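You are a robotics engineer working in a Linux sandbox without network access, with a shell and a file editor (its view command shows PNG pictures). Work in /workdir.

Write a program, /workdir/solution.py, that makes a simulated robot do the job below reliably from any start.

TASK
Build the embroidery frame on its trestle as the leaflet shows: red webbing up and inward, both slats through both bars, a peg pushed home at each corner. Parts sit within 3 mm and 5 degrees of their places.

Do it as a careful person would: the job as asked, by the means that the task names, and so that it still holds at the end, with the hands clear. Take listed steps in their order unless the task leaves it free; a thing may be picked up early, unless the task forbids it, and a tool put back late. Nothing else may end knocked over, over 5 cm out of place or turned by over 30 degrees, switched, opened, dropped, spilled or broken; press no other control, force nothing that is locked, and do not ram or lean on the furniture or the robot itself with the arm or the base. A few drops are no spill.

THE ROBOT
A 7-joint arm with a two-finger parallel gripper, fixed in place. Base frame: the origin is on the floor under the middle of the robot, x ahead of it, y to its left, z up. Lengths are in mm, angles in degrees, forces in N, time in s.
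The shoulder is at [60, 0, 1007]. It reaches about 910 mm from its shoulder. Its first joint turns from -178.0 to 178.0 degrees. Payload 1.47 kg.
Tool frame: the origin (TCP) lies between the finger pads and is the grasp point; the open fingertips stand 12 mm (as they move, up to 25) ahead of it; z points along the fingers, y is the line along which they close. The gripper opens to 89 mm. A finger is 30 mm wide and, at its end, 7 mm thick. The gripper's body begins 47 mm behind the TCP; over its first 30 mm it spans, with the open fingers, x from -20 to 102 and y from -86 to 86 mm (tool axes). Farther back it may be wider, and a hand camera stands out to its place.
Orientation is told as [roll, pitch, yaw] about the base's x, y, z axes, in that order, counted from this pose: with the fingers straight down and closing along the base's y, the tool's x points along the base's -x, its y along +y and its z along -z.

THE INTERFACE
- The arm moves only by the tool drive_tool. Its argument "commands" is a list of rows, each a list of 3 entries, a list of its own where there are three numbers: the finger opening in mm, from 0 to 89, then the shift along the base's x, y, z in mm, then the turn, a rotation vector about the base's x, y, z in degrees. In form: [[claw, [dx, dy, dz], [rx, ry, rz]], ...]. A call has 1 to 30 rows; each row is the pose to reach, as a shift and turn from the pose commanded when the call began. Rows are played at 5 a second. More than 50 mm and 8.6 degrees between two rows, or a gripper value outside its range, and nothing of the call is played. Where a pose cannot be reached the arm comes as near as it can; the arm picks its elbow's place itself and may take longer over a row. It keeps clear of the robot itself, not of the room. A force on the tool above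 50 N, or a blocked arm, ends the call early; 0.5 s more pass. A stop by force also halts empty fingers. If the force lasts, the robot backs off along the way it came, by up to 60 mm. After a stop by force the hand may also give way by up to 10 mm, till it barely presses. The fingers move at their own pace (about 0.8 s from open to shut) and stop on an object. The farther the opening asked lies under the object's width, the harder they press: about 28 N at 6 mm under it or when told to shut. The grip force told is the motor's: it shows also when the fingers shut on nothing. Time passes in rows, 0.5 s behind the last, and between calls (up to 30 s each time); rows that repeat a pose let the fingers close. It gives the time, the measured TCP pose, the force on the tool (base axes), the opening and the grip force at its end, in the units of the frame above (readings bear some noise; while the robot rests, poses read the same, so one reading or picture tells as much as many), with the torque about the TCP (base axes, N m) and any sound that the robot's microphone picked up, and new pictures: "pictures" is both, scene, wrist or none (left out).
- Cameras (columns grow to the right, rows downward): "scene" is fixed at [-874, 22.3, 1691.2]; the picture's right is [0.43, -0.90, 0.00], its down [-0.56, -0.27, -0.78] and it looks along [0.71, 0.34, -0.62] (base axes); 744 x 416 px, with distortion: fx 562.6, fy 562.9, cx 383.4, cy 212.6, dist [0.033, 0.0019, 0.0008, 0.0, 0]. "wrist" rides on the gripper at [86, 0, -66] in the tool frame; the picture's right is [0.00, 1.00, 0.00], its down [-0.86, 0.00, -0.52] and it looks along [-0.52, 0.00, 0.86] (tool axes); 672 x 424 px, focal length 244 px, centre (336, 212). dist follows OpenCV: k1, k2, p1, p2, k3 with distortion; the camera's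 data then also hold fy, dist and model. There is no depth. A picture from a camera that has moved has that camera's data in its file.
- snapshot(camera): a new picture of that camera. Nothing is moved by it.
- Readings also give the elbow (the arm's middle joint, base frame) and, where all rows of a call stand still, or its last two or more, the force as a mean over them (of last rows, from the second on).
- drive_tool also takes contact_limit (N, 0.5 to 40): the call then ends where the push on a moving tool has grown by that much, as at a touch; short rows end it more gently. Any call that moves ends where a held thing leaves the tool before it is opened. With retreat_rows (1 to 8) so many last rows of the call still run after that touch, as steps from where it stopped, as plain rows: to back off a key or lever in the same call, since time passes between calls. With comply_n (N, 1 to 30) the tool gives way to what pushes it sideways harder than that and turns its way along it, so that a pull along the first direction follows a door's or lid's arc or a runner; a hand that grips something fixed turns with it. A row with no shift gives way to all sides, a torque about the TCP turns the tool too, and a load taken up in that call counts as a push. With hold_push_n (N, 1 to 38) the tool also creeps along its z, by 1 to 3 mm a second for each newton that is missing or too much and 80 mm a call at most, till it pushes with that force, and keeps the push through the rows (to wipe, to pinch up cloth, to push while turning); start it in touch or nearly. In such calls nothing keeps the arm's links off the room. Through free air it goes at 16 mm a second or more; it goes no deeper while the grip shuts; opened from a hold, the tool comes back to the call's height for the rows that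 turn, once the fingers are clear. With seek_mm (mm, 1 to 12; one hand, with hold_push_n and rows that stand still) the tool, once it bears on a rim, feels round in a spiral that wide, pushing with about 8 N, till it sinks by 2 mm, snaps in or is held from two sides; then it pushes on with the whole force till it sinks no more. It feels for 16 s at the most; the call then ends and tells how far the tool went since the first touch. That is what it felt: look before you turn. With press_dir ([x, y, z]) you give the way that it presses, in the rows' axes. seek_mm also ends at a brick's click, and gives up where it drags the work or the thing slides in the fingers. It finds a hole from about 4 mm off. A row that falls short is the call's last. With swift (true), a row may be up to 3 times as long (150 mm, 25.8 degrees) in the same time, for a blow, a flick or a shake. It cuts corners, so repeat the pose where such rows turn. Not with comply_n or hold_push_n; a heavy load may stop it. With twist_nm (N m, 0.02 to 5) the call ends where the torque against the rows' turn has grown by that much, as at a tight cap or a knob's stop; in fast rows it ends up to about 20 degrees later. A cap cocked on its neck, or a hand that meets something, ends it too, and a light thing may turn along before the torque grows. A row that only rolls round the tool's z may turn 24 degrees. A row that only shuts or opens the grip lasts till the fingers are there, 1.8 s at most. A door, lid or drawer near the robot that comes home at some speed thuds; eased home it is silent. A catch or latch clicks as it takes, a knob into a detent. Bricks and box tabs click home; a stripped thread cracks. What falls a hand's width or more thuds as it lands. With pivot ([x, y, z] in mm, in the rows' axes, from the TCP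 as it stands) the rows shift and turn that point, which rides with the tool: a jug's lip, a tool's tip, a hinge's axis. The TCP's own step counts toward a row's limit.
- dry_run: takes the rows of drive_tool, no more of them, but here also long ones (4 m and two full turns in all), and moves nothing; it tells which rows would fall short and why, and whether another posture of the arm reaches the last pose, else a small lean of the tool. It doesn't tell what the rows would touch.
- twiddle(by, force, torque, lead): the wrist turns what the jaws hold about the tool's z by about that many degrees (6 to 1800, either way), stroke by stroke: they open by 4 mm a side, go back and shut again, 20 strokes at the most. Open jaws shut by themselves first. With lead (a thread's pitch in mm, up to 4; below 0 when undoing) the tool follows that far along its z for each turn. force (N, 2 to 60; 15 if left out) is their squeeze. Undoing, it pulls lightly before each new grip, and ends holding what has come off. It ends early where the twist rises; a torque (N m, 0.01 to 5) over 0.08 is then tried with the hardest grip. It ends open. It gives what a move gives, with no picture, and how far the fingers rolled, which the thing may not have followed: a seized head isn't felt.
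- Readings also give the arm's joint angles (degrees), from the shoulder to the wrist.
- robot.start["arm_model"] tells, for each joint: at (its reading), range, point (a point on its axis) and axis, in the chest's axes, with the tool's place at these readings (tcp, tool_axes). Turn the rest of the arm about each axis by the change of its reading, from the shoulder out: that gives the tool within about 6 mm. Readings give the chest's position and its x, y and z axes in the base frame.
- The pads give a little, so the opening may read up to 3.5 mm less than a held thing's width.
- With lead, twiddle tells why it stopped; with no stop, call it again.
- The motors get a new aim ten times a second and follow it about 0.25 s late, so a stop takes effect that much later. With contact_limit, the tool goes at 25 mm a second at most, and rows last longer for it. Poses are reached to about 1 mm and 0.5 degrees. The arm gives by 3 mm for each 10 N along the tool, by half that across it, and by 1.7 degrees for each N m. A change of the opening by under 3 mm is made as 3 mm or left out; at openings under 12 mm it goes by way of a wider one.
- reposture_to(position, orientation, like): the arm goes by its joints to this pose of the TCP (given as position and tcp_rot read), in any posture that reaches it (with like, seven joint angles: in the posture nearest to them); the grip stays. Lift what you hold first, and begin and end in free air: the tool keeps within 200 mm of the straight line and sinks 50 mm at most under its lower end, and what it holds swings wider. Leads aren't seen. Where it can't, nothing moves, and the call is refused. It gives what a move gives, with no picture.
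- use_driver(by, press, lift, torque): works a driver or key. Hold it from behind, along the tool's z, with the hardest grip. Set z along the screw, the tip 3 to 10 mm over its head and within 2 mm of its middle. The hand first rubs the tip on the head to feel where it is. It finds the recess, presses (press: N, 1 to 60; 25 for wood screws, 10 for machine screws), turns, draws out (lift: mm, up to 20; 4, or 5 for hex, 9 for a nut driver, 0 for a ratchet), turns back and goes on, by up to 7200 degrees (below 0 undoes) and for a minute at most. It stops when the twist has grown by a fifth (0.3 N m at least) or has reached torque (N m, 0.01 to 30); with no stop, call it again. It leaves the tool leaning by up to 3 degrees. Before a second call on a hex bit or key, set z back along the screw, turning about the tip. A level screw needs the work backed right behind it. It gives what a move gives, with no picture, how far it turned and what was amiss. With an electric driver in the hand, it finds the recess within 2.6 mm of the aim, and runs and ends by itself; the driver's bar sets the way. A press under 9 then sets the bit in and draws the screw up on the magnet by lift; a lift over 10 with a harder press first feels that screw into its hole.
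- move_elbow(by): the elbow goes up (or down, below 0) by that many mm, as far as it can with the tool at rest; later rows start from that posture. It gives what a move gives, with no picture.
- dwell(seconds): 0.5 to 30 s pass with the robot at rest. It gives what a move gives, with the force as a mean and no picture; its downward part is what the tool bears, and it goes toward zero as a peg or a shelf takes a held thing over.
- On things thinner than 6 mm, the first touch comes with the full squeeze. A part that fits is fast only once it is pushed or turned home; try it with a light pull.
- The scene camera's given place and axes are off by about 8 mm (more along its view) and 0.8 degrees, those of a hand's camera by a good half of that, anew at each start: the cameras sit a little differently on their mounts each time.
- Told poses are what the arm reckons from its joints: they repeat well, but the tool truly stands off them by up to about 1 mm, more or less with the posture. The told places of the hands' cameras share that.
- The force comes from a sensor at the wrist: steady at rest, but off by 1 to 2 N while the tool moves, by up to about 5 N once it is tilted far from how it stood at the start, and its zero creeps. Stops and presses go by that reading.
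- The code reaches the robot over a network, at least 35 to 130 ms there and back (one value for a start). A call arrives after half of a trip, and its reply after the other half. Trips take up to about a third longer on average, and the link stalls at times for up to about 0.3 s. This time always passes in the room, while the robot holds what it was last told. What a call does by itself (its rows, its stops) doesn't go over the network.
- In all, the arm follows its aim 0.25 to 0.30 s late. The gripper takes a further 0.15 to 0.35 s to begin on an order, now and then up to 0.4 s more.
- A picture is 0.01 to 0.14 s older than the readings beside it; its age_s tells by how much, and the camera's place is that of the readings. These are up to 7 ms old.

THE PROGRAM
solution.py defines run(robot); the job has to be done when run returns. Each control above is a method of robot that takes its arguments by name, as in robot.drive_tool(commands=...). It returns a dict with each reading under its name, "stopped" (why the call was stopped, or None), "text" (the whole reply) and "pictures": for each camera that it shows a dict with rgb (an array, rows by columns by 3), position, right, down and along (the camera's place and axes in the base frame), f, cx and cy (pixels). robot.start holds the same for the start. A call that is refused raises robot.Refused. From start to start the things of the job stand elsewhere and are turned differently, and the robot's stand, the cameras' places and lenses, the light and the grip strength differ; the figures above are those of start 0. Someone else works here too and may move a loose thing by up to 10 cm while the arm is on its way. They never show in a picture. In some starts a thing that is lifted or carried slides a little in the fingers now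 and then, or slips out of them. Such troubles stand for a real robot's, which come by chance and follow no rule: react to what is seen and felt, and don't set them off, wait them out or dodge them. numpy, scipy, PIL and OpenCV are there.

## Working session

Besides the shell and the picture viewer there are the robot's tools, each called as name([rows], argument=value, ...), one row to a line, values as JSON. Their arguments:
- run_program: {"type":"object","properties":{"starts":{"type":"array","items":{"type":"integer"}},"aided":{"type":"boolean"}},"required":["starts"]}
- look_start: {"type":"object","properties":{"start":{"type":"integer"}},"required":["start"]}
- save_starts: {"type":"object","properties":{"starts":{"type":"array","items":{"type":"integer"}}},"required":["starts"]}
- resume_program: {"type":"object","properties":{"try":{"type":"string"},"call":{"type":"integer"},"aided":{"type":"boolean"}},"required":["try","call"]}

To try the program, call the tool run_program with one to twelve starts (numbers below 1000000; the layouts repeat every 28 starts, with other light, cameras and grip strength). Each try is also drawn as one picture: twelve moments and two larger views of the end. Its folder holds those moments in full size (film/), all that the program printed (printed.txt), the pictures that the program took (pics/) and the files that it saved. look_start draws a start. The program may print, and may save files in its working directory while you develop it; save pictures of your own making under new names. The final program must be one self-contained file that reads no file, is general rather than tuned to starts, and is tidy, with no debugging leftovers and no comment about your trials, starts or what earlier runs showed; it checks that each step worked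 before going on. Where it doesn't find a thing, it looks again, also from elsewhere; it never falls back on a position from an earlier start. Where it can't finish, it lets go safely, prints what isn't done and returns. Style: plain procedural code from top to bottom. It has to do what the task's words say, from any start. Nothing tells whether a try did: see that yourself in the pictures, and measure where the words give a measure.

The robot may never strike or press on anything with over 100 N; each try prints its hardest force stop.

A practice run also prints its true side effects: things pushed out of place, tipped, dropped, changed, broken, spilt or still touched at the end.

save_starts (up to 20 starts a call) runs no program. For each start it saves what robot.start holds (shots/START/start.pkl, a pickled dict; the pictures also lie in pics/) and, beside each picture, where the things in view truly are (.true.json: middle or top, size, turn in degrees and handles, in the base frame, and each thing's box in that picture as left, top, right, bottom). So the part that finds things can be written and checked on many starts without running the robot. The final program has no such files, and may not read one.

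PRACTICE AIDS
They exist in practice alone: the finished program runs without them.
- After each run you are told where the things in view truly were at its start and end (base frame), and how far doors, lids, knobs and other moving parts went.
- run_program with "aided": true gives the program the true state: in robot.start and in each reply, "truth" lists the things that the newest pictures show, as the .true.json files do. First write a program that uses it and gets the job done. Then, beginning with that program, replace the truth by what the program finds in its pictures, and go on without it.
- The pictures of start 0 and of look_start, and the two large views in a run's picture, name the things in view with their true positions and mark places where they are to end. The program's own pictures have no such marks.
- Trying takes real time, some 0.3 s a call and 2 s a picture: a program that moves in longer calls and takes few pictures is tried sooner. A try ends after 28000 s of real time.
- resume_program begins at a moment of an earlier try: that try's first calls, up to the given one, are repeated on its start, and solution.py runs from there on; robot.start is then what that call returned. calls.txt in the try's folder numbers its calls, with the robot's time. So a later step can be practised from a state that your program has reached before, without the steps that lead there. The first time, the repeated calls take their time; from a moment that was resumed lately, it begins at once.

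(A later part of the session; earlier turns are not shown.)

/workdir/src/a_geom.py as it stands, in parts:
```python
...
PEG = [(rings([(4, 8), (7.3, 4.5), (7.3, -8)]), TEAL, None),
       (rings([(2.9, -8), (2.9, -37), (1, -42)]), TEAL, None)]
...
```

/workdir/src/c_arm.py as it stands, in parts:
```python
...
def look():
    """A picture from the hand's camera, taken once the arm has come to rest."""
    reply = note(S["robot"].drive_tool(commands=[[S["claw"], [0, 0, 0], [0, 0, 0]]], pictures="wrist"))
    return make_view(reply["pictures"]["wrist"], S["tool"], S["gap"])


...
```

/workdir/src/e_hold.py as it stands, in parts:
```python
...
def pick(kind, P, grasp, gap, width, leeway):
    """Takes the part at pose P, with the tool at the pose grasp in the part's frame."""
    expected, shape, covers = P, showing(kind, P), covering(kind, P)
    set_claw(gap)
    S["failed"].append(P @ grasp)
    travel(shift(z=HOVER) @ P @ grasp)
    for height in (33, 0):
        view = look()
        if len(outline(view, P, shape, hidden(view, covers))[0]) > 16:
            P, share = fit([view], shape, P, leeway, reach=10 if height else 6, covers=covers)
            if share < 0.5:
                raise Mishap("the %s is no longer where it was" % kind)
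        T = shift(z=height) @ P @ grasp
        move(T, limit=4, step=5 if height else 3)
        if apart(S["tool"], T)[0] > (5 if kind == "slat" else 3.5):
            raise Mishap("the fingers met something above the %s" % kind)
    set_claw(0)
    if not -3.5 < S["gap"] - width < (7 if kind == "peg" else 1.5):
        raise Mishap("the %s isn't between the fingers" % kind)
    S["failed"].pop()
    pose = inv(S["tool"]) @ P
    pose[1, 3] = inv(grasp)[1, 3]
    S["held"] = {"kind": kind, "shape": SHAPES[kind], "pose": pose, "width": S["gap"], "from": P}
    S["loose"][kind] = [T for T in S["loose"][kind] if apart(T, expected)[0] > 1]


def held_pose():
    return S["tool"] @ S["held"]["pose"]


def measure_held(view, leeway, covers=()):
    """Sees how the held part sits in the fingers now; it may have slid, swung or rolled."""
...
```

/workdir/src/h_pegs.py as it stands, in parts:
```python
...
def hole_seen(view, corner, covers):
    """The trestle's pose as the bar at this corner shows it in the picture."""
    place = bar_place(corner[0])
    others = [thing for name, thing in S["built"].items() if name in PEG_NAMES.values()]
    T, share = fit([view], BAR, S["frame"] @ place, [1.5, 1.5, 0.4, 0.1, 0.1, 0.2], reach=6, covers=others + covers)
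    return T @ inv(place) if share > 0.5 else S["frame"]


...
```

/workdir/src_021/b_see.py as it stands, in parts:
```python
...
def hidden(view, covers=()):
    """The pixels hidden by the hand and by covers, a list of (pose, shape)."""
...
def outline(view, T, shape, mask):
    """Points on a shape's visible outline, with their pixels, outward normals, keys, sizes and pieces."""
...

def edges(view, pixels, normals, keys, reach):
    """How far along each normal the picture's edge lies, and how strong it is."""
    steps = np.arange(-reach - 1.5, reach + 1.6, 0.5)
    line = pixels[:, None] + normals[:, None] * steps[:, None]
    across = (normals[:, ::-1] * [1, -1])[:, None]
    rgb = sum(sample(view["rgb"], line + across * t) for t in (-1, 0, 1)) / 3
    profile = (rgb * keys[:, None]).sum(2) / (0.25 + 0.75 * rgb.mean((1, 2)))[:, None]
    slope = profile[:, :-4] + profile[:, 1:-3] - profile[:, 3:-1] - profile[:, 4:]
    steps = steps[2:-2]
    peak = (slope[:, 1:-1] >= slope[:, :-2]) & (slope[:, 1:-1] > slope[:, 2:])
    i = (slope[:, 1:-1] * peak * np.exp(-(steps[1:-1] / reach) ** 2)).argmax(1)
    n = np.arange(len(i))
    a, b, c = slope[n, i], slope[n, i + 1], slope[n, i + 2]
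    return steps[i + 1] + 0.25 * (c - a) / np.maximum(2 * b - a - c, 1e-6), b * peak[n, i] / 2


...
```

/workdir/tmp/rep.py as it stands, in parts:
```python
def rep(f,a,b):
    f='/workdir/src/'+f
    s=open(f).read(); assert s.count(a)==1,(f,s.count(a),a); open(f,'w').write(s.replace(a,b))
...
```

```bash
cd /workdir && cat src/c_arm.py src/y_run.py
```

```text
# ---------------------------------------------------------------- the arm

class Mishap(Exception):
    """Something went otherwise than planned, so the step has to begin anew."""


# The robot's own column and mast, which the hand and its load keep off.
MAST = np.array([-105.0, 150.0])
BODY = [(box((-25, 145), (-85, 85), (0, 1100)), None, None),
        (box(MAST[0] + [-35, 35], MAST[1] + [-35, 35], (0, 2000)), None, None)]


def note(reply):
    """Keeps the readings of a reply."""
    T = shift(*reply["position"])
    T[:3, :3] = Rotation.from_euler("xyz", reply["tcp_rot"], degrees=True).as_matrix()
    S.update(tool=T @ DOWN, gap=reply["finger_gap"], joints=np.array(reply["joint angles"], float),
             force=np.array(reply["ft_force"], float))
    if S["held"] and (S["gap"] < S["held"]["width"] - 3 or "left the tool" in str(reply["stopped"])):
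        kind, S["held"] = S["held"]["kind"], None
        raise Mishap("the %s has slipped out of the fingers" % kind)
    return reply


def chain(angles):
    """The tool's pose and each joint's point and axis, for rows of joint angles."""
    arm = S["arm"]
    T = np.tile(np.eye(4), (len(angles), 1, 1))
    points, axes = [], []
    for i, (point, axis) in enumerate(zip(arm["point"], arm["axis"])):
        points.append(T[:, :3, :3] @ point + T[:, :3, 3])
        axes.append(T[:, :3, :3] @ axis)
        step = np.tile(np.eye(4), (len(angles), 1, 1))
        step[:, :3, :3] = Rotation.from_rotvec(np.outer(angles[:, i] - arm["at"][i], axis), degrees=True).as_matrix()
        step[:, :3, 3] = point - step[:, :3, :3] @ point
        T = T @ step
    return T @ arm["tool"], np.stack(points, 1), np.stack(axes, 1)


def postures(T):
    """The postures in which the tool has pose T, as (strain, joint angles), easiest first."""
    arm = S["arm"]
    wrist = apply(T, [0, 0, -247]) - arm["point"][0]
    if np.linalg.norm(wrist) > 722:
        return []
    q = np.array([[heading(wrist) - 0.6 * swivel, 30, swivel, 90, roll, 60, spin]
                  for swivel in (-35, 0, 30, 60) for roll in (-110, 0, 110) for spin in (-120, 0, 120)])
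    freedom = np.array([1, 1, 0.3, 1, 1, 1, 1])[:, None]
    low, high = arm["range"].T
    for _ in range(30):
        pose, points, axes = chain(q)
        askew = Rotation.from_matrix(T[:3, :3] @ pose[:, :3, :3].swapaxes(1, 2)).as_rotvec()
        error = np.c_[T[:3, 3] - pose[:, :3, 3], 200 * askew]
        J = np.concatenate([np.cross(axes, pose[:, None, :3, 3] - points), 200 * axes], 2)
        K = J * freedom
        step = (freedom * K @ np.linalg.solve(K.swapaxes(1, 2) @ K + 60 * np.eye(6), error[..., None]))[..., 0]
        q = q + np.degrees(step) / np.maximum(1, abs(step).max(1, keepdims=True) / 0.5)
        q = np.clip((q + 180) % 360 - 180, np.where(low < -170, -180, low), np.where(low < -170, 180, high))
    links = points[:, [1, 3, 4], :2]
    along = np.linspace(links[:, :-1], links[:, 1:], 8)
    mast = np.linalg.norm(along - MAST, axis=3).min((0, 2))
    room = np.minimum(q - low, high - q).min(1)
    agility = np.linalg.svd(J, compute_uv=False)[:, -1]
    strain = ((np.maximum(0, 25 - room) / 10) ** 2 + (np.maximum(0, 125 - mast) / 20) ** 2
              + (np.maximum(0, 70 - agility) / 20) ** 2 + (q[:, 2] / 60) ** 2 + (q[:, 4] / 150) ** 2)
    usable = ((np.linalg.norm(error, axis=1) < 1) & (room > 4) & (q[:, 3] > 31) & (mast > 70) & (agility > 15)
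              & (points[:, 4, 2] > S["frame"][2, 3] + 135))
    found = []
    for i in np.argsort(strain):
        if usable[i] and all(abs(q[i] - other).max() > 8 for _, other in found):
            found.append((strain[i], q[i]))
    return found


def obstacles(but=None):
    """Boxes round everything known in the room, but for the part with this pose."""
    loose = [(T, SHAPES[kind]) for kind, poses in S["loose"].items() for T in poses]
    return blocks([(T, shape) for T, shape in S["fixed"] + list(S["built"].values()) + loose
                   if but is None or apart(T, but)[0] > 1])


def above_table(room):
    """These boxes without the table, for when the fingertips may touch it."""
    return room[room[:, 2, 3] > S["frame"][2, 3]]


def hand(gap):
    """Boxes round the hand in the tool frame."""
    return blocks([(np.eye(4), HAND + fingers(gap))])


def hand_clearance(poses, room):
    """How far the hand and its load stay from the room with the tool at each of these poses."""
    own = hand(S["gap"])
    if S["held"]:
        own = np.vstack([own, blocks([(S["held"]["pose"], S["held"]["shape"])])])
    return np.array([clearance(T @ own, room) for T in poses])


def path_clearance(angles):
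    """How far the forearm, the hand and its load stay from the room in each posture."""
    room, (poses, points, _) = obstacles(), chain(angles)
    forearms = [np.array([shift(*point) @ np.diag([50, 50, 50, 1]) for point in np.linspace(p[3], p[4], 4)[2:]])
                for p in points]
    return np.minimum(hand_clearance(poses, room), [clearance(forearm, room[len(BODY):]) for forearm in forearms])


def wide_enough(gaps):
    """Whether a way with these gaps is safe: it is nowhere much tighter than at its ends."""
    return gaps[-1] > 5 and gaps.min() > min(35, gaps[0] - 4, gaps[-1] - 4)


def reposture(T, like):
    turned = Rotation.from_matrix((T @ inv(DOWN))[:3, :3]).as_euler("xyz", degrees=True)
    reply = note(S["robot"].reposture_to(position=T[:3, 3].tolist(), orientation=turned.tolist(), like=like.tolist()))
    if reply["stopped"]:
        raise Mishap("the arm was stopped on its way: %s" % reply["stopped"])


def lifted(q, height):
    """Postures near the rows of q that have the tool at this height at least."""
    for _ in range(6):
        pose, points, axes = chain(q)
        slope = np.cross(axes, pose[:, None, :3, 3] - points)[..., 2]
        q = q + np.degrees(slope * (np.maximum(0, height - pose[:, 2, 3]) / (slope ** 2).sum(1))[:, None])
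    return np.clip(q, *(S["arm"]["range"] + [5, -5]).T)


def go_by_joints(T):
    """Takes the tool to pose T by its joints, if there is a way that is clear of the room."""
    goals = sorted(postures(T), key=lambda goal: goal[0] + abs(goal[1] - S["joints"]).max() / 150)
    level = (S["tool"][2, 3] + T[2, 3]) / 2
    for legs, raised in ((1, 0), (2, 30), (2, 100), (3, 60), (4, 120), (4, 220)):
        for _, goal in goals[:5]:
            stops = np.linspace(S["joints"], goal, legs + 1)
            stops[1:-1] = lifted(stops, level + raised)[1:-1]
            way = np.linspace(stops[:-1], stops[1:], 4 + 16 // legs, axis=1).reshape(-1, 7)
            if wide_enough(path_clearance(way)):
                try:
                    for stop in stops[1:-1]:
                        reposture(chain(stop[None])[0][0], stop)
                    reposture(T, goal)
                    return True
                except S["robot"].Refused:
                    continue
    return False


def go_straight(T):
    """Takes the tool to pose T in a straight line, if that is clear of the room."""
    start = S["tool"]
    way, swing = T[:3, 3] - start[:3, 3], rotvec(inv(start) @ T)
    poses = [shift(*way * t) @ start @ turn(*swing * t) for t in np.linspace(0, 1, 20)]
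    return (np.linalg.norm(swing) < 70 and any(strain < 4 for strain, _ in postures(T))
            and wide_enough(hand_clearance(poses, obstacles())) and move(T, limit=10, step=5))


def try_travel(T):
    """Takes the tool to pose T, if need be by way of a roomier place. Tells whether it got there."""
    if go_by_joints(T) or go_straight(T):
        return True
    x, y, z = S["tool"][:3, 3] - S["arm"]["point"][0]
    outward = np.clip(480 / np.hypot(x, y), 0.8, 1.4) - 1
    go_straight(shift(x * outward, y * outward, 40 - z) @ S["tool"])
    return go_by_joints(T) or go_straight(T)


def travel(T):
    if not try_travel(T):
        raise Mishap("the arm finds no clear way")


def move(T, limit=None, step=30.0):
    """Moves the tool straight to T; with a limit, till it meets that force. Tells whether it arrived."""
    way, swing = T[:3, 3] - S["tool"][:3, 3], rotvec(T @ inv(S["tool"]))
    count = int(min(30, 1 + max(np.linalg.norm(way) / step, np.linalg.norm(swing) / 7)))
    rows = [[S["claw"], (way * t).tolist(), (swing * t).tolist()] for t in np.arange(1, count + 1) / count]
    reply = note(S["robot"].drive_tool(commands=rows, **({"contact_limit": limit} if limit else {})))
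    if reply["stopped"] and not limit:
        raise Mishap("the arm was stopped: %s" % reply["stopped"])
    return not reply["stopped"] and apart(T, S["tool"])[0] < 3


def rise(height):
    move(shift(z=height) @ S["tool"])


def withdraw(gap):
    """Opens the fingers, draws them back and lifts the hand over everything on the table."""
    set_claw(min(89, gap))
    if S["tool"][2, 2] > -0.9:
        move(S["tool"] @ shift(z=-30), step=10)
    rise(max(0, S["frame"][2, 3] + 150 - S["tool"][2, 3]))


def set_claw(gap):
    """Opens or shuts the fingers; whatever they held is let go."""
    S.update(claw=float(gap), held=None)
    note(S["robot"].drive_tool(commands=[[S["claw"], [0, 0, 0], [0, 0, 0]]]))


def look():
    """A picture from the hand's camera, taken once the arm has come to rest."""
    reply = note(S["robot"].drive_tool(commands=[[S["claw"], [0, 0, 0], [0, 0, 0]]], pictures="wrist"))
    return make_view(reply["pictures"]["wrist"], S["tool"], S["gap"])


def easiest(plans, best=np.inf, choice=None):
    """The fault and details of the best plan that the arm can carry out, if that beats the one given.

    Each plan is (fault, tool poses, details); the poses' strain adds to its fault.
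    """
    strains = {}
    for fault, poses, details in sorted(plans, key=lambda plan: plan[0]):
        for T in poses:
            if fault < best:
                key = T.round(1).tobytes()
                if key not in strains:
                    strains[key] = min([strain for strain, _ in postures(T)], default=np.inf)
                fault += strains[key]
        if fault < best:
            best, choice = fault, details
    return best, choice


def learn_arm(start):
    model, chest = start["arm_model"], np.array(start["chest position"])
    tool = shift(*chest + model["tcp"])
    tool[:3, :3] = Rotation.from_matrix(np.array(model["tool_axes"]).T).as_matrix()
    S["arm"] = {"at": np.array(model["at"]), "range": np.array(model["range"]), "tool": tool,
                "point": chest + model["point"],
                "axis": np.array(model["axis"]) / np.linalg.norm(model["axis"], axis=1, keepdims=True)}


# ---------------------------------------------------------------- the job

def let_go():
    """Puts down what the hand holds, where it was taken if that can be done, and takes the hand clear."""
    held = S["held"]
    if held and held["from"] is not None:
        P, held["from"] = held["from"], None
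        rise(40)
        return set_down(P)
    if S["claw"] == 0 and S["gap"] > 3:
        move(shift(z=S["frame"][2, 3] - S["tool"][2, 3]) @ S["tool"], limit=3, step=2)
    withdraw(S["gap"] + 10)


def check_frame():
    """Looks at the parts that have been placed, and gives the names of those that no picture shows in place."""
    doubted = list(S["built"])
    set_claw(89)
    for eye in ((0, -20, 280), (-70, -60, 250), (70, 30, 250)):
        if doubted:
            view = look_from(apply(S["frame"], eye), heading(S["frame"][:3, 1]))
            fine = [name for corner, name in PEG_NAMES.items() if name in doubted and see_peg(view, corner) < 4]
            fine += [name for name in doubted if name not in PEG_NAMES.values()
                     and out_of_place(view, name, *S["built"][name]) < 3]
            doubted = [name for name in doubted if name not in fine]
    return doubted


def reopen(name):
    """Counts a part as missing again, unless a later part locks it where it is."""
    row = name.split()[0]
    later = [other for other in [*S["built"], *S["begun"]]
             if name.endswith("bar") and other.endswith("slat")
             or name.endswith("slat") and other.endswith("peg") and other.startswith(row)]
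    if not later:
        del S["built"][name]
        S["begun"].add(name)


def next_step():
    name = missing()[0]
    if name in BAR_NAMES.values():
        lay_bar()
    elif name in SLAT_NAMES.values():
        thread_slat(-1 if name == SLAT_NAMES[-1] else 1)
    else:
        fit_peg()


def run(robot):
    S.clear()
    S.update(robot=robot, found=False, held=None, claw=89.0, built={}, begun=set(), failed=[],
             loose={"bar": [], "slat": [], "peg": [], "block": []})
    learn_arm(robot.start)
    note(robot.start)
    S["lens"] = apply(inv(S["tool"]), robot.start["pictures"]["wrist"]["position"])
    upset, doubted, fewest, setbacks = False, [], len(missing()), 0
    while setbacks < 12:
        try:
            if upset:
                let_go()
            if not S["found"]:
                find_trestle()
            if upset or not missing():
                doubted = check_frame()
                for name in reversed(doubted):
                    reopen(name)
            upset = False
            if not missing():
                break
            next_step()
        except (Mishap, robot.Refused) as trouble:
            print("Trying again: %s" % trouble)
            upset = True
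        setbacks = 0 if len(missing()) < fewest else setbacks + 1
        fewest = min(fewest, len(missing()))
    for _ in range(3):
        try:
            if upset:
                let_go()
            upset = False
        except (Mishap, robot.Refused):
            continue
    undone = missing() + [name for name in doubted if name in S["built"]]
    print("Not seen in place: %s." % ", ".join(undone) if undone else "The frame is built.")
```

```bash
cd /workdir && cat src/d_find.py src/f_bars.py
```

```text
# ---------------------------------------------------------------- looking round

TRESTLE_PATTERN = [
    ("dark", 25, [((-132, 132), (128 * j, 158 * j), 1) for j in SIDES]
     + [((-132, 132), (165 * j, 185 * j), -0.5) for j in SIDES]),
    ("dark", 8, [((48 * i, 72 * i), (-128, 128), 1) for i in SIDES] + [((-40, 40), (-110, 110), -0.5)])]
# For each kind of part: its pattern, the angles to try, and the heights at which its middle may lie.
PATTERNS = {
    "bar": ([("pale", 28, [((-14, 14), (-150, 150), 1), ((-3, 14), (-80, 80), -1)]
              + [((-14, 14), (155 * j, 175 * j), -1) for j in SIDES]),
             ("red", 29, [((-3, 23), (-80, 80), 1)])], np.arange(0, 360, 3), [14]),
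    "slat": ([("pale", 15, [((-150, 150), (-12, 12), 1)]
               + [((-150, 150), (17 * j, 29 * j), -0.7) for j in SIDES])], np.arange(0, 180, 3), [15.5, 3.5]),
    "block": ([("dark", 25, [((-25, 25), (-90, 90), 1)]
                + [((42 * i, 55 * i), (-90, 90), -1) for i in SIDES])], np.arange(0, 180, 5), [15])}
ANY_PART_PATTERN = [("part", 20, [((-150, 150), (-11, 11), 1)]
                     + [((-150, 150), (24 * j, 36 * j), -0.3) for j in SIDES]
                     + [((165 * i, 190 * i), (-11, 11), -1) for i in SIDES])]
# Places of the camera over the trestle's frame from which all of the table is seen.
LOOKOUTS = [(30, -90, 480), (330, -60, 380), (-250, -60, 400), (440, 20, 300), (0, -170, 280), (0, 70, 330),
            (250, 80, 300)]


def tool_pose(point, yaw, tilt=0.0):
    """The tool at a point, with its camera toward the heading yaw and raised by tilt."""
    return shift(*point) @ turn(z=yaw - 180) @ turn(y=tilt) @ DOWN


def bearing(point):
    return heading(point[:3] - S["arm"]["point"][0])


def look_from(eye, yaw=None):
    """Takes a picture downward from this point, or from as near to it as the arm gets."""
    yaw = bearing(eye) if yaw is None else yaw
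    room, own, plans = obstacles(), hand(S["gap"]), []
    for tilt, aside, (out, left) in itertools.product(
            (31, 20, 8), (0, -30, 30, -60, 60), ((0, 0), (-60, 0), (60, 0), (-130, 0), (0, -90), (60, -170))):
        T = tool_pose(eye + apply(turn(z=bearing(eye)), [out, left, 0]), yaw + aside, tilt) @ shift(*-S["lens"])
        free = clearance(T @ own, room)
        fault = (31 - tilt) / 10 + abs(aside) / 40 + np.hypot(out, left) / 12 + max(0, 60 - free) / 10
        plans += [(fault, [T], T)] if free > 20 else []
    for _ in range(5):
        T = easiest(plans)[1]
        if T is None:
            break
        if try_travel(T):
            return look()
        plans = [plan for plan in plans if apart(plan[2], T)[0] > 55]
    raise Mishap("the camera can't get to its viewpoint")


def find_leaflet(view):
    """The leaflet, standing on its lower edge and leaning back."""
    paper = cv2.morphologyEx(colours(view)["paper"].astype(np.uint8), cv2.MORPH_OPEN, np.ones((3, 3)))
    paper = cv2.morphologyEx(paper, cv2.MORPH_CLOSE, np.ones((7, 7)))
    v, u = np.indices(paper.shape).reshape(2, -1)
    place = apply(inv(S["frame"]), on_plane(view, np.c_[u, v], S["frame"][2, 3])).reshape(*paper.shape, 3)
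    paper[(place[..., 1] < 100) | (abs(place[..., 0]) > 550)] = 0
    patches = cv2.findContours(paper, cv2.RETR_EXTERNAL, cv2.CHAIN_APPROX_SIMPLE)[0]
    for patch in sorted(patches, key=cv2.contourArea)[-1:]:
        u, v = cv2.approxPolyDP(cv2.convexHull(patch), 8, True)[:, 0].T
        corners = place[v, u]
        for a, b in sorted(zip(corners, np.roll(corners, 1, 0)), key=lambda edge: edge[0][1] + edge[1][1]):
            if 360 < np.linalg.norm(a - b) < 460 and abs(a - b)[0] > abs(a - b)[1]:
                return S["frame"] @ shift(*(a + b) / 2) @ turn(z=(heading(a - b) + 90) % 180 - 90) @ turn(x=-26)
    return None


def find_trestle():
    """Finds the trestle and the leaflet, and learns how the camera sits on the hand."""
    shoulder = S["arm"]["point"][0]
    table = shoulder[2] - 267  # a first guess: level with the robot's foot
    S["frame"], S["mount"] = shift(z=table), np.eye(4)
    S["fixed"] = [(np.eye(4), BODY), (S["frame"], TABLE)]
    scene = make_view(S["robot"].start["pictures"]["scene"])
    v, u = np.nonzero(colours(scene)["red"] | colours(scene)["pale"])
    points = on_plane(scene, np.c_[u, v], table + 20)
    points = points[np.linalg.norm(points - shoulder, axis=1) < 900]
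    toward = bearing(np.median(points, axis=0) if len(points) else S["tool"][:3, 3])
    for aside in (0, 35, -35, -75, 70):
        ahead = shift(shoulder[0], shoulder[1], table) @ turn(z=np.clip(toward + aside, -60, 110) - 90)
        views = [look_from(apply(ahead, [0, 450, 480]))]
        score, T = search(views[0], ahead @ shift(y=530), (400, 300), TRESTLE_PATTERN,
                          np.arange(-90, 90, 3), cell=5)[0]
        T, share = fit(views, TRESTLE, T, [10, 10, 20, 0.1, 0.1, 3], reach=10)
        if score > 0.6 and share > 0.5:
            break
    else:
        raise Mishap("the trestle is nowhere to be seen")
    S["frame"] = T = T @ turn(z=180 if apply(inv(T), shoulder)[1] > 0 else 0)
    yaw = heading(T[:3, 0])
    views.append(look_from(apply(T, LOOKOUTS[0]), yaw + 90))
    leaflet = find_leaflet(views[-1])
    # A leaflet that isn't made out is given all the room behind the trestle.
    leaflets = [T @ shift(x, 160) @ turn(x=-26) for x in (-100, 60)] if leaflet is None else [leaflet]
    S["fixed"] = [(np.eye(4), BODY), (T, TABLE), (T, TRESTLE)] + [(pose, LEAFLET) for pose in leaflets]
    set_claw(0)
    for point, side in (((-10, -10, 170), 180), ((10, -10, 150), 0), ((0, 0, 110), 90)):
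        travel(S["frame"] @ tool_pose(point, side))
        views.append(look())
        T, share = fit(views, TRESTLE, T, [10, 10, 15, 0.02, 0.02, 3], reach=16, calibrate=True)
        S["frame"] = T
    # A light touch between the rails tells the table's height.
    move(T @ tool_pose((0, 0, finger_tip(0) + 12), 90))
    views.append(look())
    if move(shift(z=-30) @ S["tool"], limit=3, step=1.5):
        raise Mishap("the table isn't where it seems to be")
    T = shift(z=S["tool"][2, 3] - finger_tip(0) - T[2, 3]) @ T
    rise(110)
    T, share = fit(views, TRESTLE, T, [3, 3, 0.02, 0.02, 0.02, 1], reach=10, calibrate=True)
    if share < 0.6:
        raise Mishap("the trestle's place isn't certain")
    S["frame"] = T
    S["fixed"][1:3] = [(T, TABLE), (T, TRESTLE)]
    S["found"] = True


def find_parts(view, kind):
    """The loose bars, slats or blocks that a picture shows lying flat, the right way up."""
    layers, angles, heights = PATTERNS[kind]
    taken = S["fixed"][3:] + list(S["built"].values()) + (S["fixed"][2:3] if kind == "block" else [])
    found = []
    for score, T in search(view, S["frame"] @ shift(x=60), (560, 280), layers, angles, 3, 4.0, taken):
        if score < 0.55:
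            break
        guesses = [T @ shift(z=z) for z in heights]
        T, share = best_fit([view], SHAPES[kind], guesses, [8, 8, 1, 0.3, 0.3, 3], 0.95, reach=6)
        if share > (0.45 if kind == "block" else 0.7):
            found.append(T)
    return found


def webbing_seen(views, T):
    """How well the pictures bear out the webbing of a bar with pose T."""
    spots = box((-2, 4, 10, 16, 21), np.linspace(-72, 72, 10), [14.5])
    return sum(confirmed(view, "red", T, spots)[~behind(spots, (inv(T) @ camera(view))[:3, 3], BAR[0][0])].sum()
               for view in views)


def find_fallen(view, kind):
    """A bar or slat that lies askew, rolled over or on other things; it is looked at from two sides."""
    table = S["frame"][2, 3]
    known = S["fixed"][3:] + list(S["built"].values()) + [
        (T, SHAPES[other]) for other in ("bar", "slat") for T in S["loose"][other]]
    for score, T in search(view, S["frame"] @ shift(x=60), (560, 280), ANY_PART_PATTERN,
                           np.arange(0, 180, 3), 2, 4.0, known):
        if score < 0.4:
            break
        views = [look_from(apply(T, [0, 110 * side, 310])) for side in SIDES]
        middles = [on_plane(view, project(view, T, [[along, 0, 20]]), table + z)[0]
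                   for along in (0, -22, 22) for z in (15, 40, 65)]
        guesses = [shift(*middle) @ turn(z=heading(T[:3, 0])) for middle in middles]
        if kind == "slat":
            guesses = [P @ turn(x=roll) for roll in (0, -40, 40) for P in guesses]
            T, share = best_fit(views, SLAT, guesses, [15, 10, 15, 10, 8, 3], reach=16, covers=known)
        else:
            guesses, leeway = [P @ turn(z=90) for P in guesses], [10, 15, 15, 8, 12, 3]
            T, _ = best_fit(views, BAR[:1], guesses, leeway, reach=16, covers=known)
            T = max((T @ turn(y=roll) @ turn(z=end) for roll in (0, 90, 180, 270) for end in (0, 180)),
                    key=lambda P: webbing_seen(views, P))
            T, share = fit(views, BAR, T, leeway, covers=known)
            share *= webbing_seen(views, T) > 3
        if share > 0.55:
            return [T]
    return []


def peg_leeway(T):
    """How far a resting peg may be off, in its own frame."""
    return [3, 3, 1, 2, 2, 0.01] if upright(T) else [3, 0.4, 3, 1.5, 10, 0.01]


def peg_poses(heads, pitches):
    """Poses of a peg with its head at one of these points, pointing all ways; a pitch of -90 stands it up."""
    turns = [turn(z=yaw) @ turn(x=90 + pitch) for pitch in pitches for yaw in range(0, 360, 8)]
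    return np.concatenate([shift(*head) @ np.array(turns) for head in heads])


def likeliest_peg(views, poses):
    """Of these poses, the one in which the pictures best bear out a peg."""
    spots = np.vstack([np.outer(np.linspace(-38, 4, 15), UP), box((-4, 4), (-4, 4), (-4, 3))])
    spots = np.array([apply(T, spots) for T in poses])
    return poses[sum(confirmed(view, "teal", np.eye(4), spots).sum(1) for view in views).argmax()]


def find_pegs(view):
    """The loose pegs that a picture shows, lying or standing in a hole, the clearest first."""
    placed = [thing for name, thing in S["built"].items() if name in PEG_NAMES.values()]
    teal = colours(view)["teal"] & (hidden(view, S["fixed"][3:] + placed) == 0)
    teal, found = cv2.morphologyEx(teal.astype(np.uint8), cv2.MORPH_CLOSE, np.ones((3, 3))), []
    holes = [apply(T, [0, y, 32]) for T in S["loose"]["block"] for y in (-67.5, -22.5, 22.5, 67.5)]
    for _ in range(12):
        depth = cv2.GaussianBlur(cv2.distanceTransform(teal, cv2.DIST_L2, 5), (0, 0), 1)
        pixel = np.array(np.unravel_index(depth.argmax(), depth.shape)[::-1])
        head = on_plane(view, pixel[None], S["frame"][2, 3] + 7.5)[0]
        scale = view["f"] / apply(inv(camera(view)), head)[2]
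        if depth.max() < max(0.9, 2.5 * scale):
            break
        standing = [hole for hole in holes if np.linalg.norm(project(view, np.eye(4), hole) - pixel) < 9 * scale]
        T = shift(*standing[0]) if standing else likeliest_peg([view], peg_poses([head], [0]))
        x, y, _ = apply(inv(S["frame"]), head)
        if depth.max() < 14 * scale and abs(x) < 650 and -215 < y < 400:
            found.append(fit([view], showing("peg", T), T, peg_leeway(T), reach=4))
        teal[hidden(view, [(T, PEG)]) > 0] = 0
        cv2.circle(teal, pixel.tolist(), int(1.5 * depth.max()) + 2, 0, -1)
    return [T for T, share in sorted(found, key=lambda result: -result[1]) if share > 0.3]


def missing():
    """The parts that are not in their places yet, in the leaflet's order."""
    return [name for names in (BAR_NAMES, SLAT_NAMES, PEG_NAMES) for name in names.values() if name not in S["built"]]


def mark_built(name, place, shape):
    S["built"][name] = (S["frame"] @ place, shape)
    S["begun"].discard(name)


def add_loose(kind, poses):
    """Notes these parts, unless they are known already."""
    for T in poses:
        long = {"bar": 1, "slat": 0, "peg": 2}[kind]
        if all(np.linalg.norm(np.delete((inv(old) @ T)[:3, 3], long)) > 12 or apart(old, T)[0] > 40
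               for old in S["loose"][kind]):
            S["loose"][kind].append(T)


def survey(kind):
    """Looks over the table, from one place after another, till the loose parts of this kind are found."""
    loose = S["loose"]
    loose.update(bar=[], slat=[], peg=[])
    wanted = {other: sum(name.endswith(other) for name in missing()) for other in ("bar", "slat")}
    set_claw(89)
    for eye in LOOKOUTS[kind == "peg":] + LOOKOUTS[:kind == "peg"]:
        view = look_from(apply(S["frame"], eye), heading(S["frame"][:3, 1]))
        loose["block"] = find_parts(view, "block")[:1] or loose["block"]
        add_loose("peg", find_pegs(view))
        for other in wanted:
            if len(loose[other]) < wanted[other]:
                add_loose(other, find_parts(view, other))
        if len(loose[kind]) < wanted.get(kind, 0):
            add_loose(kind, find_fallen(view, kind))
        if len(loose[kind]) >= wanted.get(kind, 1):
            break
    if not loose[kind]:
        raise Mishap("no loose %s is to be seen" % kind)
    return loose[kind]


# ---------------------------------------------------------------- the bars

def bar_place(side):
    """A bar's pose in its pockets, in the trestle's frame; its webbing points inward."""
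    return shift(BAR_X * side, 0, LEVEL) @ turn(z=90 + 90 * side)


def bar_roll(P):
    """By how many degrees the face that lies on top is turned from the webbing's face."""
    return max((0, 90, 180, -90), key=lambda roll: (P @ turn(y=roll))[2, 2])


def plan_bar(bars):
    """Which bar goes to which side, and how it is gripped: from above, near its middle.

    A bar that isn't the right way up, or can't get to its pockets, has no side.
    """
    plans = []
    free = [side for side in SIDES if BAR_NAMES[side] not in S["built"]]
    for P in bars:
        room, roll = obstacles(but=P), bar_roll(P)
        middle, width = {0: (4.5, 37), 90: (-0.5, 29), 180: (0, 28), -90: (0.5, 29)}[roll]
        for along, yaw, tilt, spare in itertools.product((0, -25, 25, -50, 50), (90, -90), (0, -15, 15), (17, 8)):
            grasp = (turn(y=roll) @ tool_pose((middle, along, BAR_HALF), yaw, tilt)
                     @ shift(z=11 + abs(tilt) / 5 - finger_tip(width)))
            fault = (crowding(P @ grasp, width + spare, room, 3) + tried_before(P @ grasp) - urgency(P)
                     + abs(along) / 25 + abs(tilt) / 15 + (17 - spare) / 12)
            hover = shift(z=HOVER) @ P @ grasp
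            plans.append((fault + 12, [hover], (P, grasp, width + spare, width, None)))
            for side in free if roll == 0 else []:
                goal = S["frame"] @ bar_place(side)
                blocked = 50 * (clearance(blocks([(shift(z=12) @ goal, BAR)]), room) < 0)
                plans.append((fault + blocked + apart(P, goal)[1] / 180 + crowding(goal @ grasp, 54, room, 4),
                              [hover, goal @ grasp], (P, grasp, width + spare, width, side)))
    plan = easiest(plans)[1]
    if plan is None:
        raise Mishap("no bar is within reach")
    return plan


def turn_bar_up(roll):
    """Lays the held bar down tipped past its edge, so that it drops onto the next face, toward upright."""
    tipped = [(0, turn(y=np.sign(roll) * 53 - roll), 0)] if roll else []
    lay_aside(tipped + [(15, turn(y=-roll), 0)])


def seat_bar(side):
    """Lowers the held bar into its two pockets."""
    leeway = [1, 3, 2, 2, 4, 0.4]
    travel(carrying(shift(z=75) @ S["frame"] @ bar_place(side)))
    measure_held(look(), leeway)
    bring(shift(z=22) @ S["frame"] @ bar_place(side))
    for x, y in ((0, 0), (0, 0), (1.2, 0), (-1.2, 0), (0, 1.2), (0, -1.2)):
        view = look()
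        T = measure_held(view, leeway)
        goal = frame_seen(view, [(T, BAR)]) @ bar_place(side)
        bring(goal @ shift(x, y, 14))
        move(shift(z=-16) @ S["tool"], limit=7, step=2)
        if (inv(goal) @ held_pose())[2, 3] < 3.5:
            return
        rise(12)
    raise Mishap("the bar doesn't sink into its pockets")


def out_of_place(view, name, goal, shape):
    """How far any corner of a bar or slat is from where it should be, as the picture shows it."""
    others = [thing for other, thing in S["built"].items() if other != name]
    goal = frame_seen(view, [(goal, shape)]) @ inv(S["frame"]) @ goal
    T, share = fit([view], shape, goal, [1.5, 1.5, 1, 0.4, 0.4, 0.3], reach=4, covers=others)
    return abs(apply(inv(goal) @ T, shape[0][0]) - shape[0][0]).max() if share > 0.55 else np.inf


def lay_bar():
    P, grasp, gap, width, side = plan_bar(survey("bar"))
    pick("bar", P, grasp, gap, width, [5, 5, 2, 1, 1, 2])
    rise(100)
    if side is None:
        return turn_bar_up(bar_roll(P))
    seat_bar(side)
    withdraw(54)
    view = look_from(apply(S["frame"], [40 * side, -20, 260]), heading(S["frame"][:3, 1]))
    if out_of_place(view, BAR_NAMES[side], S["frame"] @ bar_place(side), BAR) > 2.5:
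        raise Mishap("the %s doesn't sit in its pockets" % BAR_NAMES[side])
    mark_built(BAR_NAMES[side], bar_place(side), BAR)
```

```bash
cd /workdir && cat src/g_slats.py; cat src/z_debug.py
```

```text
# ---------------------------------------------------------------- the slats

SLAT_TIP = (150, 0, 0)


def slat_place(row, way):
    """A slat's pose in the finished frame; its x runs the way it is pushed, to the right if way is 1."""
    return shift(0, SLAT_Y * row, LEVEL) @ turn(z=90 - 90 * way)


def slat_grasp(along, tilt=0, depth=7.5):
    """The tool on a slat's edges, with the camera looking toward the leading tip."""
    T = tool_pose((along, 0, 0), 180, tilt) @ shift(x=15 * np.sign(tilt) * min(1, abs(tilt) / 25))
    return T @ shift(z=(-depth - apply(T, fingers(24)[0][0])[:, 2].min()) / T[2, 2])


def plan_slat(slats, row):
    """Which slat is taken, by which end it leads, how it is gripped, and from which side it goes in.

    A slat that has to be laid down and gripped anew has no side.
    """
    plans = []
    for P, end in itertools.product(slats, (0, 180)):
        room, P = obstacles(but=P), P @ turn(z=end)
        starts = {way: S["frame"] @ slat_place(row, way) @ shift(x=-286) for way in SIDES}
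        starts = {way: T for way, T in starts.items() if clearance(blocks([(T, SLAT)]), room) > 4}
        for along, tilt, depth in itertools.product((-10, 10, 30, -40, -70), (0, 10, 20, -10, -20), (7.5, 3.2)):
            grasp = slat_grasp(along, tilt, depth)
            fault = (crowding(P @ grasp, 34, room, 2) + tried_before(P @ grasp) - urgency(P)
                     + abs(along + 10) / 15 + abs(tilt) / 7 + (7.5 - depth) / 2)
            hover = shift(z=HOVER) @ P @ grasp
            plans.append((fault + 18, [hover], (P, grasp, None)))
            for way, start in starts.items() if along > -50 else []:
                plans.append((fault + crowding(start @ grasp, 24, room, 8) + 1.5 * (way < 0),
                              [hover, start @ shift(-4, 0, 65) @ grasp], (P, grasp, way)))
    plan = easiest(plans)[1]
    if plan is None:
        raise Mishap("no slat is within reach")
    return plan


def slat_position(goal):
    """How far along its line the held slat is from its place."""
    return (inv(goal) @ held_pose())[0, 3]


def slide(goal, until, step=4.0):
    """Pushes the held slat along its line. Tells whether it went."""
    return move(shift(*goal[:3, 0] * (until - slat_position(goal))) @ S["tool"], limit=6, step=step)


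def draw_out():
    """Pulls the held slat's end out of a mortise, if it has been left hanging in one."""
    T = held_pose()
    for end in SIDES:
        (x, y, z), middle = apply(inv(S["frame"]) @ T, [[150 * end, 0, 0], [0, 0, 0]])
        if abs(x) < 128 and abs(middle[0]) > 180 and abs(abs(y) - SLAT_Y) < 10 and abs(z - LEVEL) < 10:
            move(shift(*T[:3, 0] * end * (abs(x) - 138)) @ S["tool"], limit=8, step=4)


def enter_mortise(row, way, mouth):
    """Puts the held slat's tip into the mortise whose mouth lies this far along its line."""
    before, bars = mouth - 157, [S["built"][name] for name in BAR_NAMES.values()]
    for y, z in ((0, 0), (0, 0), (0, 1.8), (0, -1.8), (2.5, 0), (-2.5, 0), (0, 3.5), (0, -3.5)):
        view = look()
        T = measure_held(view, [3, 0.5, 1.5, 1, 1.5, 0.4], covers=bars[::way][:mouth > 0])
        goal = frame_seen(view, [(T, SLAT)]) @ slat_place(row, way)
        bring(goal @ shift(before, y, z), SLAT_TIP)
        if slide(goal, before + 20, step=1.5):
            return goal
        slide(goal, before - 2)
    raise Mishap("the slat doesn't find its mortise")


def let_slat_go():
    T = held_pose()
    withdraw(34)
    return T


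def begin_slat(row):
    """Takes a slat and pushes it through the first bar. Gives its pose, or None if it was only laid aside."""
    P, grasp, way = plan_slat(survey("slat"), row)
    pick("slat", P, grasp, 34, 24, [5, 5, 2, 1, 1, 2])
    draw_out()
    rise(90)
    if way is None:
        lay_aside([(0, np.eye(4), 0)])
        return None
    goal = S["frame"] @ slat_place(row, way)
    travel(carrying(goal @ shift(-290, 0, 65)))
    measure_held(look(), [3, 0.5, 1.5, 1, 1.5, 0.4])
    bring(goal @ shift(x=-286))
    goal = enter_mortise(row, way, -BAR_X - BAR_HALF)
    S["held"]["from"] = None
    S["begun"].add(SLAT_NAMES[row])
    front = max(apply(inv(S["held"]["pose"]), corners)[:, 0].max() for corners, _, _ in fingers(24)[:4])
    if not slide(goal, -BAR_X - BAR_HALF - 4 - front):
        raise Mishap("the slat sticks in the first bar")
    return let_slat_go()


def find_threaded(row):
    """The pose of the slat that reaches through a bar in this row, or None if there is none."""
    bars, line = [S["built"][name] for name in BAR_NAMES.values()], S["frame"] @ slat_place(row, 1)
    set_claw(89)
    view = look_from(apply(line, [0, -60 * row, 250]), heading(line[:3, 1]))
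    pattern = [("part", 3.5, [((-150, 150), (-11, 11), 1)] + [((152 * i, 190 * i), (-11, 11), -1) for i in SIDES])]
    T = search(view, line, (230, 9), pattern, [-2, 0, 2], covers=bars)[0][1]
    T, share = best_fit([view], SLAT, [T @ shift(x) for x in (0, -10, 10, -20, 20)], [8, 2, 2, 0.5, 2, 1],
                        reach=6, covers=bars)
    at, aside, height = (inv(line) @ T)[:3, 3]
    if share < 0.55 or abs(at) > 200 or abs(aside) > 8 or abs(height) > 12:
        return None
    return T @ turn(z=180 * (at > 0))


def push_on(row, way, T):
    """Takes the threaded slat between the bars and pushes it on, as far as the fingers have room."""
    goal, bars = S["frame"] @ slat_place(row, way), [S["built"][name] for name in BAR_NAMES.values()]
    at = (inv(goal) @ T)[0, 3]
    along = np.clip(at / 2, -67, 67) - at
    pick("slat", T, slat_grasp(along), 34, 24, [2, 1, 1, 0.3, 1, 0.7])
    S["held"]["from"], until = None, min(0, 69 - along)
    if at < -48:
        measure_held(look(), [2, 0.5, 1, 1, 1, 0.4], bars)
        if not move(carrying(goal @ shift(x=min(until, max(at, -63)))), limit=8, step=4):
            raise Mishap("the slat sticks in the first bar")
        if until < -42:
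            return let_slat_go()
        enter_mortise(row, way, BAR_X - BAR_HALF)
    if not slide(goal, until):
        raise Mishap("the slat sticks in the bars")
    view = look()
    T = measure_held(view, [2, 0.5, 1, 1, 1, 0.4], bars)
    goal = frame_seen(view, [(T, SLAT)]) @ slat_place(row, way)
    if abs(slat_position(goal) - until) > 0.6:
        slide(goal, until, step=1)
    return let_slat_go()


def thread_slat(row):
    T = find_threaded(row) if SLAT_NAMES[row] in S["begun"] else None
    if T is None:
        S["begun"].discard(SLAT_NAMES[row])
        T = begin_slat(row)
    if T is None:
        return
    way = 1 if T[:3, 0] @ S["frame"][:3, 0] > 0 else -1
    for _ in range(4):
        T = push_on(row, way, T)
        view = look()
        T, share = fit([view], SLAT, T, [4, 1, 1, 0.5, 1, 0.7], reach=10, covers=list(S["built"].values()))
        off = (inv(frame_seen(view, [(T, SLAT)]) @ slat_place(row, way)) @ T)[:3, 3]
        if share > 0.6 and abs(off[0]) < 1.2 and abs(off).max() < 2.5:
            return mark_built(SLAT_NAMES[row], slat_place(row, 1), SLAT)
    raise Mishap("the %s isn't in its place" % SLAT_NAMES[row])


# ================================================================ DEBUG (not in the final program)
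import time as _time, traceback as _tb, pickle as _pk
np.set_printoptions(precision=2, suppress=True, linewidth=200)
_log = []
_n = [0]
def _six(T): return np.r_[T[:3, 3], rotvec(T)]
def _loc(T): return _six(inv(S["frame"]) @ T) if "frame" in S else _six(T)
def L(*a):
    with open("log.txt", "a") as f: print("%5.0f" % S.get("clock", 0), *a, file=f)
def _wrap(name, after):
    f = globals()[name]
    def g(*a, **k):
        r = f(*a, **k); after(r, *a, **k); return r
    globals()[name] = g
def _name(shape): return next((k for k, v in list(SHAPES.items()) + [("trestle", TRESTLE)] if v is shape), "other")
_note = note
def note(reply):
    S["clock"] = reply["clock"]; S["calls"] = S.get("calls", 0) + 1
    if reply.get("stopped") or "out of reach" in reply.get("text", "") or "sound" in reply.get("text", ""):
        L("  REPLY", reply.get("stopped"), "|", reply["text"][:260].replace("\n", " "))
    if reply.get("heard"): L("  HEARD", reply["heard"])
    if reply.get("pictures") and reply.get("truth"): S["truth"] = reply["truth"]
    return _note(reply)
def _on_look(v):
    _n[0] += 1; v["id"] = _n[0]
    _pk.dump({k: (x if k != "rgb" else np.clip(x * 125 + .5, 0, 255).astype(np.uint8)) for k, x in v.items()} | {"S": {k: x for k, x in S.items() if k != "robot"}}, open("v%03d.pkl" % _n[0], "wb"))
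    L("look", _n[0], "tool", _loc(v["tool"] @ inv(DOWN)), "gap", S["gap"])
_wrap("look", _on_look)
_depth = [0]
def _on_fit(r, views, shape, T, leeway, **k):
    if not _depth[0]:
        L("  fit", _name(shape), [v.get("id") for v in views], "share %.2f" % r[1], _loc(r[0]), "moved", _six(inv(T) @ r[0]), *(["mount", _six(S["mount"])] if k.get("calibrate") else []))
        with open("fits.pkl", "ab") as f: _pk.dump(([v.get("id") for v in views], _name(shape), T, r[0], leeway, k, S["mount"]), f)
_wrap("fit", _on_fit)
def _quiet(name):
    f = globals()[name]
    def g(*a, **k):
        _depth[0] += 1
        try: r = f(*a, **k)
        finally: _depth[0] -= 1
        L(" ", name, a[1:], [_loc(T).round(0).astype(int).tolist() for T in r]); return r
    globals()[name] = g
_quiet("find_parts"); _quiet("find_pegs")
_wrap("find_leaflet", lambda r, v: L("  leaflet", None if r is None else _loc(r)))
_wrap("move", lambda r, T, limit=None, step=0: L("  move", r, "limit", limit, _loc(S["tool"])[:3], "miss", _six(inv(S["frame"]) @ S["tool"] @ inv(T) @ S["frame"])[3:], _loc(S["tool"])[:3] - _loc(T)[:3], "F", S["force"], S["joints"].round(0).astype(int)))
_wrap("reposture", lambda r, T, like: L("  reposture", _loc(S["tool"])[:3], S["joints"].round(0).astype(int), "like off", abs(S["joints"] - like).max().round(0)))
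_wrap("rake_peg", lambda r, P: L("DRAGGED", _loc(P), _loc(r)))
_wrap("go_straight", lambda r, T: L("  GO_STRAIGHT", r))
_wrap("go_by_joints", lambda r, T: r or L("  NO JOINT WAY", _loc(T)))
_wrap("set_claw", lambda r, g: L("  claw", g, S["gap"], "F", S["force"]))
_wrap("easiest", lambda r, plans, *a: a or L("  easiest %.2f of %d" % (r[0], len(plans))))
_wrap("plan_peg", lambda r, P, *a: L("  plan_peg %.1f" % r[0], _loc(P).round(0), r[1] and (r[1][1:], "tilt %.0f" % np.degrees(np.arccos(min(1, -(P @ r[1][0])[2, 2]))), "skew %.0f" % np.degrees(np.arcsin(np.clip(r[1][0][2, 1], -1, 1))))))
_Minit = Mishap.__init__
def _minit(self, *a):
    _Minit(self, *a); L("MISHAP", *a); S.setdefault("mishaps", []).append("%.0f %s" % (S.get("clock", 0), a[0][:50]))
Mishap.__init__ = _minit
import os as _os, json as _json
_drops = []
try: _drops = _json.load(open("/workdir/tmp/drops.json")).get(_os.getcwd().split("start")[-1], [])
except Exception: pass
_picks = {}
def _on_pick(r, kind, *a):
    _picks[kind] = _picks.get(kind, 0) + 1; S["since"] = 0; L("PICKED", kind, _picks[kind])
_wrap("pick", _on_pick)
def _maybe_drop(*a, **k):
    if S.get("held"):
        S["since"] += 1; kind = S["held"]["kind"]
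        for d in _drops:
            if d[:3] == [kind, _picks[kind], S["since"]]:
                L("PROVOKED DROP", d, _loc(held_pose()))
                if len(d) > 3:
                    T = S["frame"] @ shift(*d[3][:3]) @ turn(z=d[3][5]) @ turn(*d[3][3:5], 0)
                    S["since"] = 1000; travel(carrying(T))
                S["robot"].drive_tool(commands=[[min(89, S["gap"] + 14), [0, 0, 0], [0, 0, 0]]])
                note(S["robot"].drive_tool(commands=[[0, [0, 0, 0], [0, 0, 0]]]))
_wrap("move", _maybe_drop); _wrap("reposture", _maybe_drop)
_wrap("check_frame", lambda r: L("CHECK doubted", r))
_wrap("out_of_place", lambda r, v, name, *a: L("  out_of_place", name, r))
_wrap("triangulate_peg", lambda r, v, P: L("  triangulated", _loc(P), _loc(r)))
_wrap("find_fallen", lambda r, v, kind: L("  find_fallen", kind, [_loc(T).round(0).astype(int).tolist() for T in r]))
def _quiet_one(name, show):
    f = globals()[name]
    def g(*a, **k):
        _depth[0] += 1
        try: r = f(*a, **k)
        finally: _depth[0] -= 1
        L(" ", name, *show(r, *a)); return r
    globals()[name] = g
_quiet_one("see_peg", lambda r, v, c: (c, "%.1f" % r))
if _os.path.exists("/workdir/tmp/resume.txt"):
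    def find_trestle():
        old = _pk.load(open("/workdir/runs/" + open("/workdir/tmp/resume.txt").read().strip(), "rb"))["S"]
        S.update({k: old[k] for k in ("frame", "mount", "fixed", "loose", "begun", "found", "lens", "claw")})
        S["built"] = {n: (T, SHAPES[n.split()[-1]]) for n, (T, _) in old["built"].items()}
_run = run
def run(robot):
    t = _time.process_time()
    try: _run(robot)
    except Exception:
        L(_tb.format_exc()); print(_tb.format_exc()[-300:])
    print("calls", S.get("calls"), "looks", _n[0], "cpu %.0f" % (_time.process_time() - t), [m.split()[0] for m in S.get("mishaps", [])])
```

```bash
cd /workdir && python3 - <<'E'
exec(open('/workdir/tmp/rep.py').read())
rep('b_see.py','''def edges(view, pixels, normals, keys, reach):''','''def shows(view, T, shape, covers):
    """Whether enough of a shape's outline can show in the picture to measure its pose."""
    return len(outline(view, T, shape, hidden(view, covers))[0]) > 16


def edges(view, pixels, normals, keys, reach):''')
rep('e_hold.py','''        if len(outline(view, P, shape, hidden(view, covers))[0]) > 16:''','''        if shows(view, P, shape, covers):''')
rep('h_pegs.py','''        view = look()
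        T = measure_held(view, [1, 0.5, 1, 1, 1, 0.01], [hole])
        frame = hole_seen(view, corner, [(T, PEG)])
''','''        view = look()
        if shows(view, held_pose(), PEG, [hole]):
            measure_held(view, [1, 0.5, 1, 1, 1, 0.01], [hole])
        frame = hole_seen(view, corner, [(held_pose(), PEG)])
''')
E
./mk.sh; ls tmp/resume.txt; cat tmp/drops.json; awk 'length>120 {print FILENAME": "FNR}' src/[a-y]_*.py
```

```text
1737 solution.py
{}ls: cannot access 'tmp/resume.txt': No such file or directory
```

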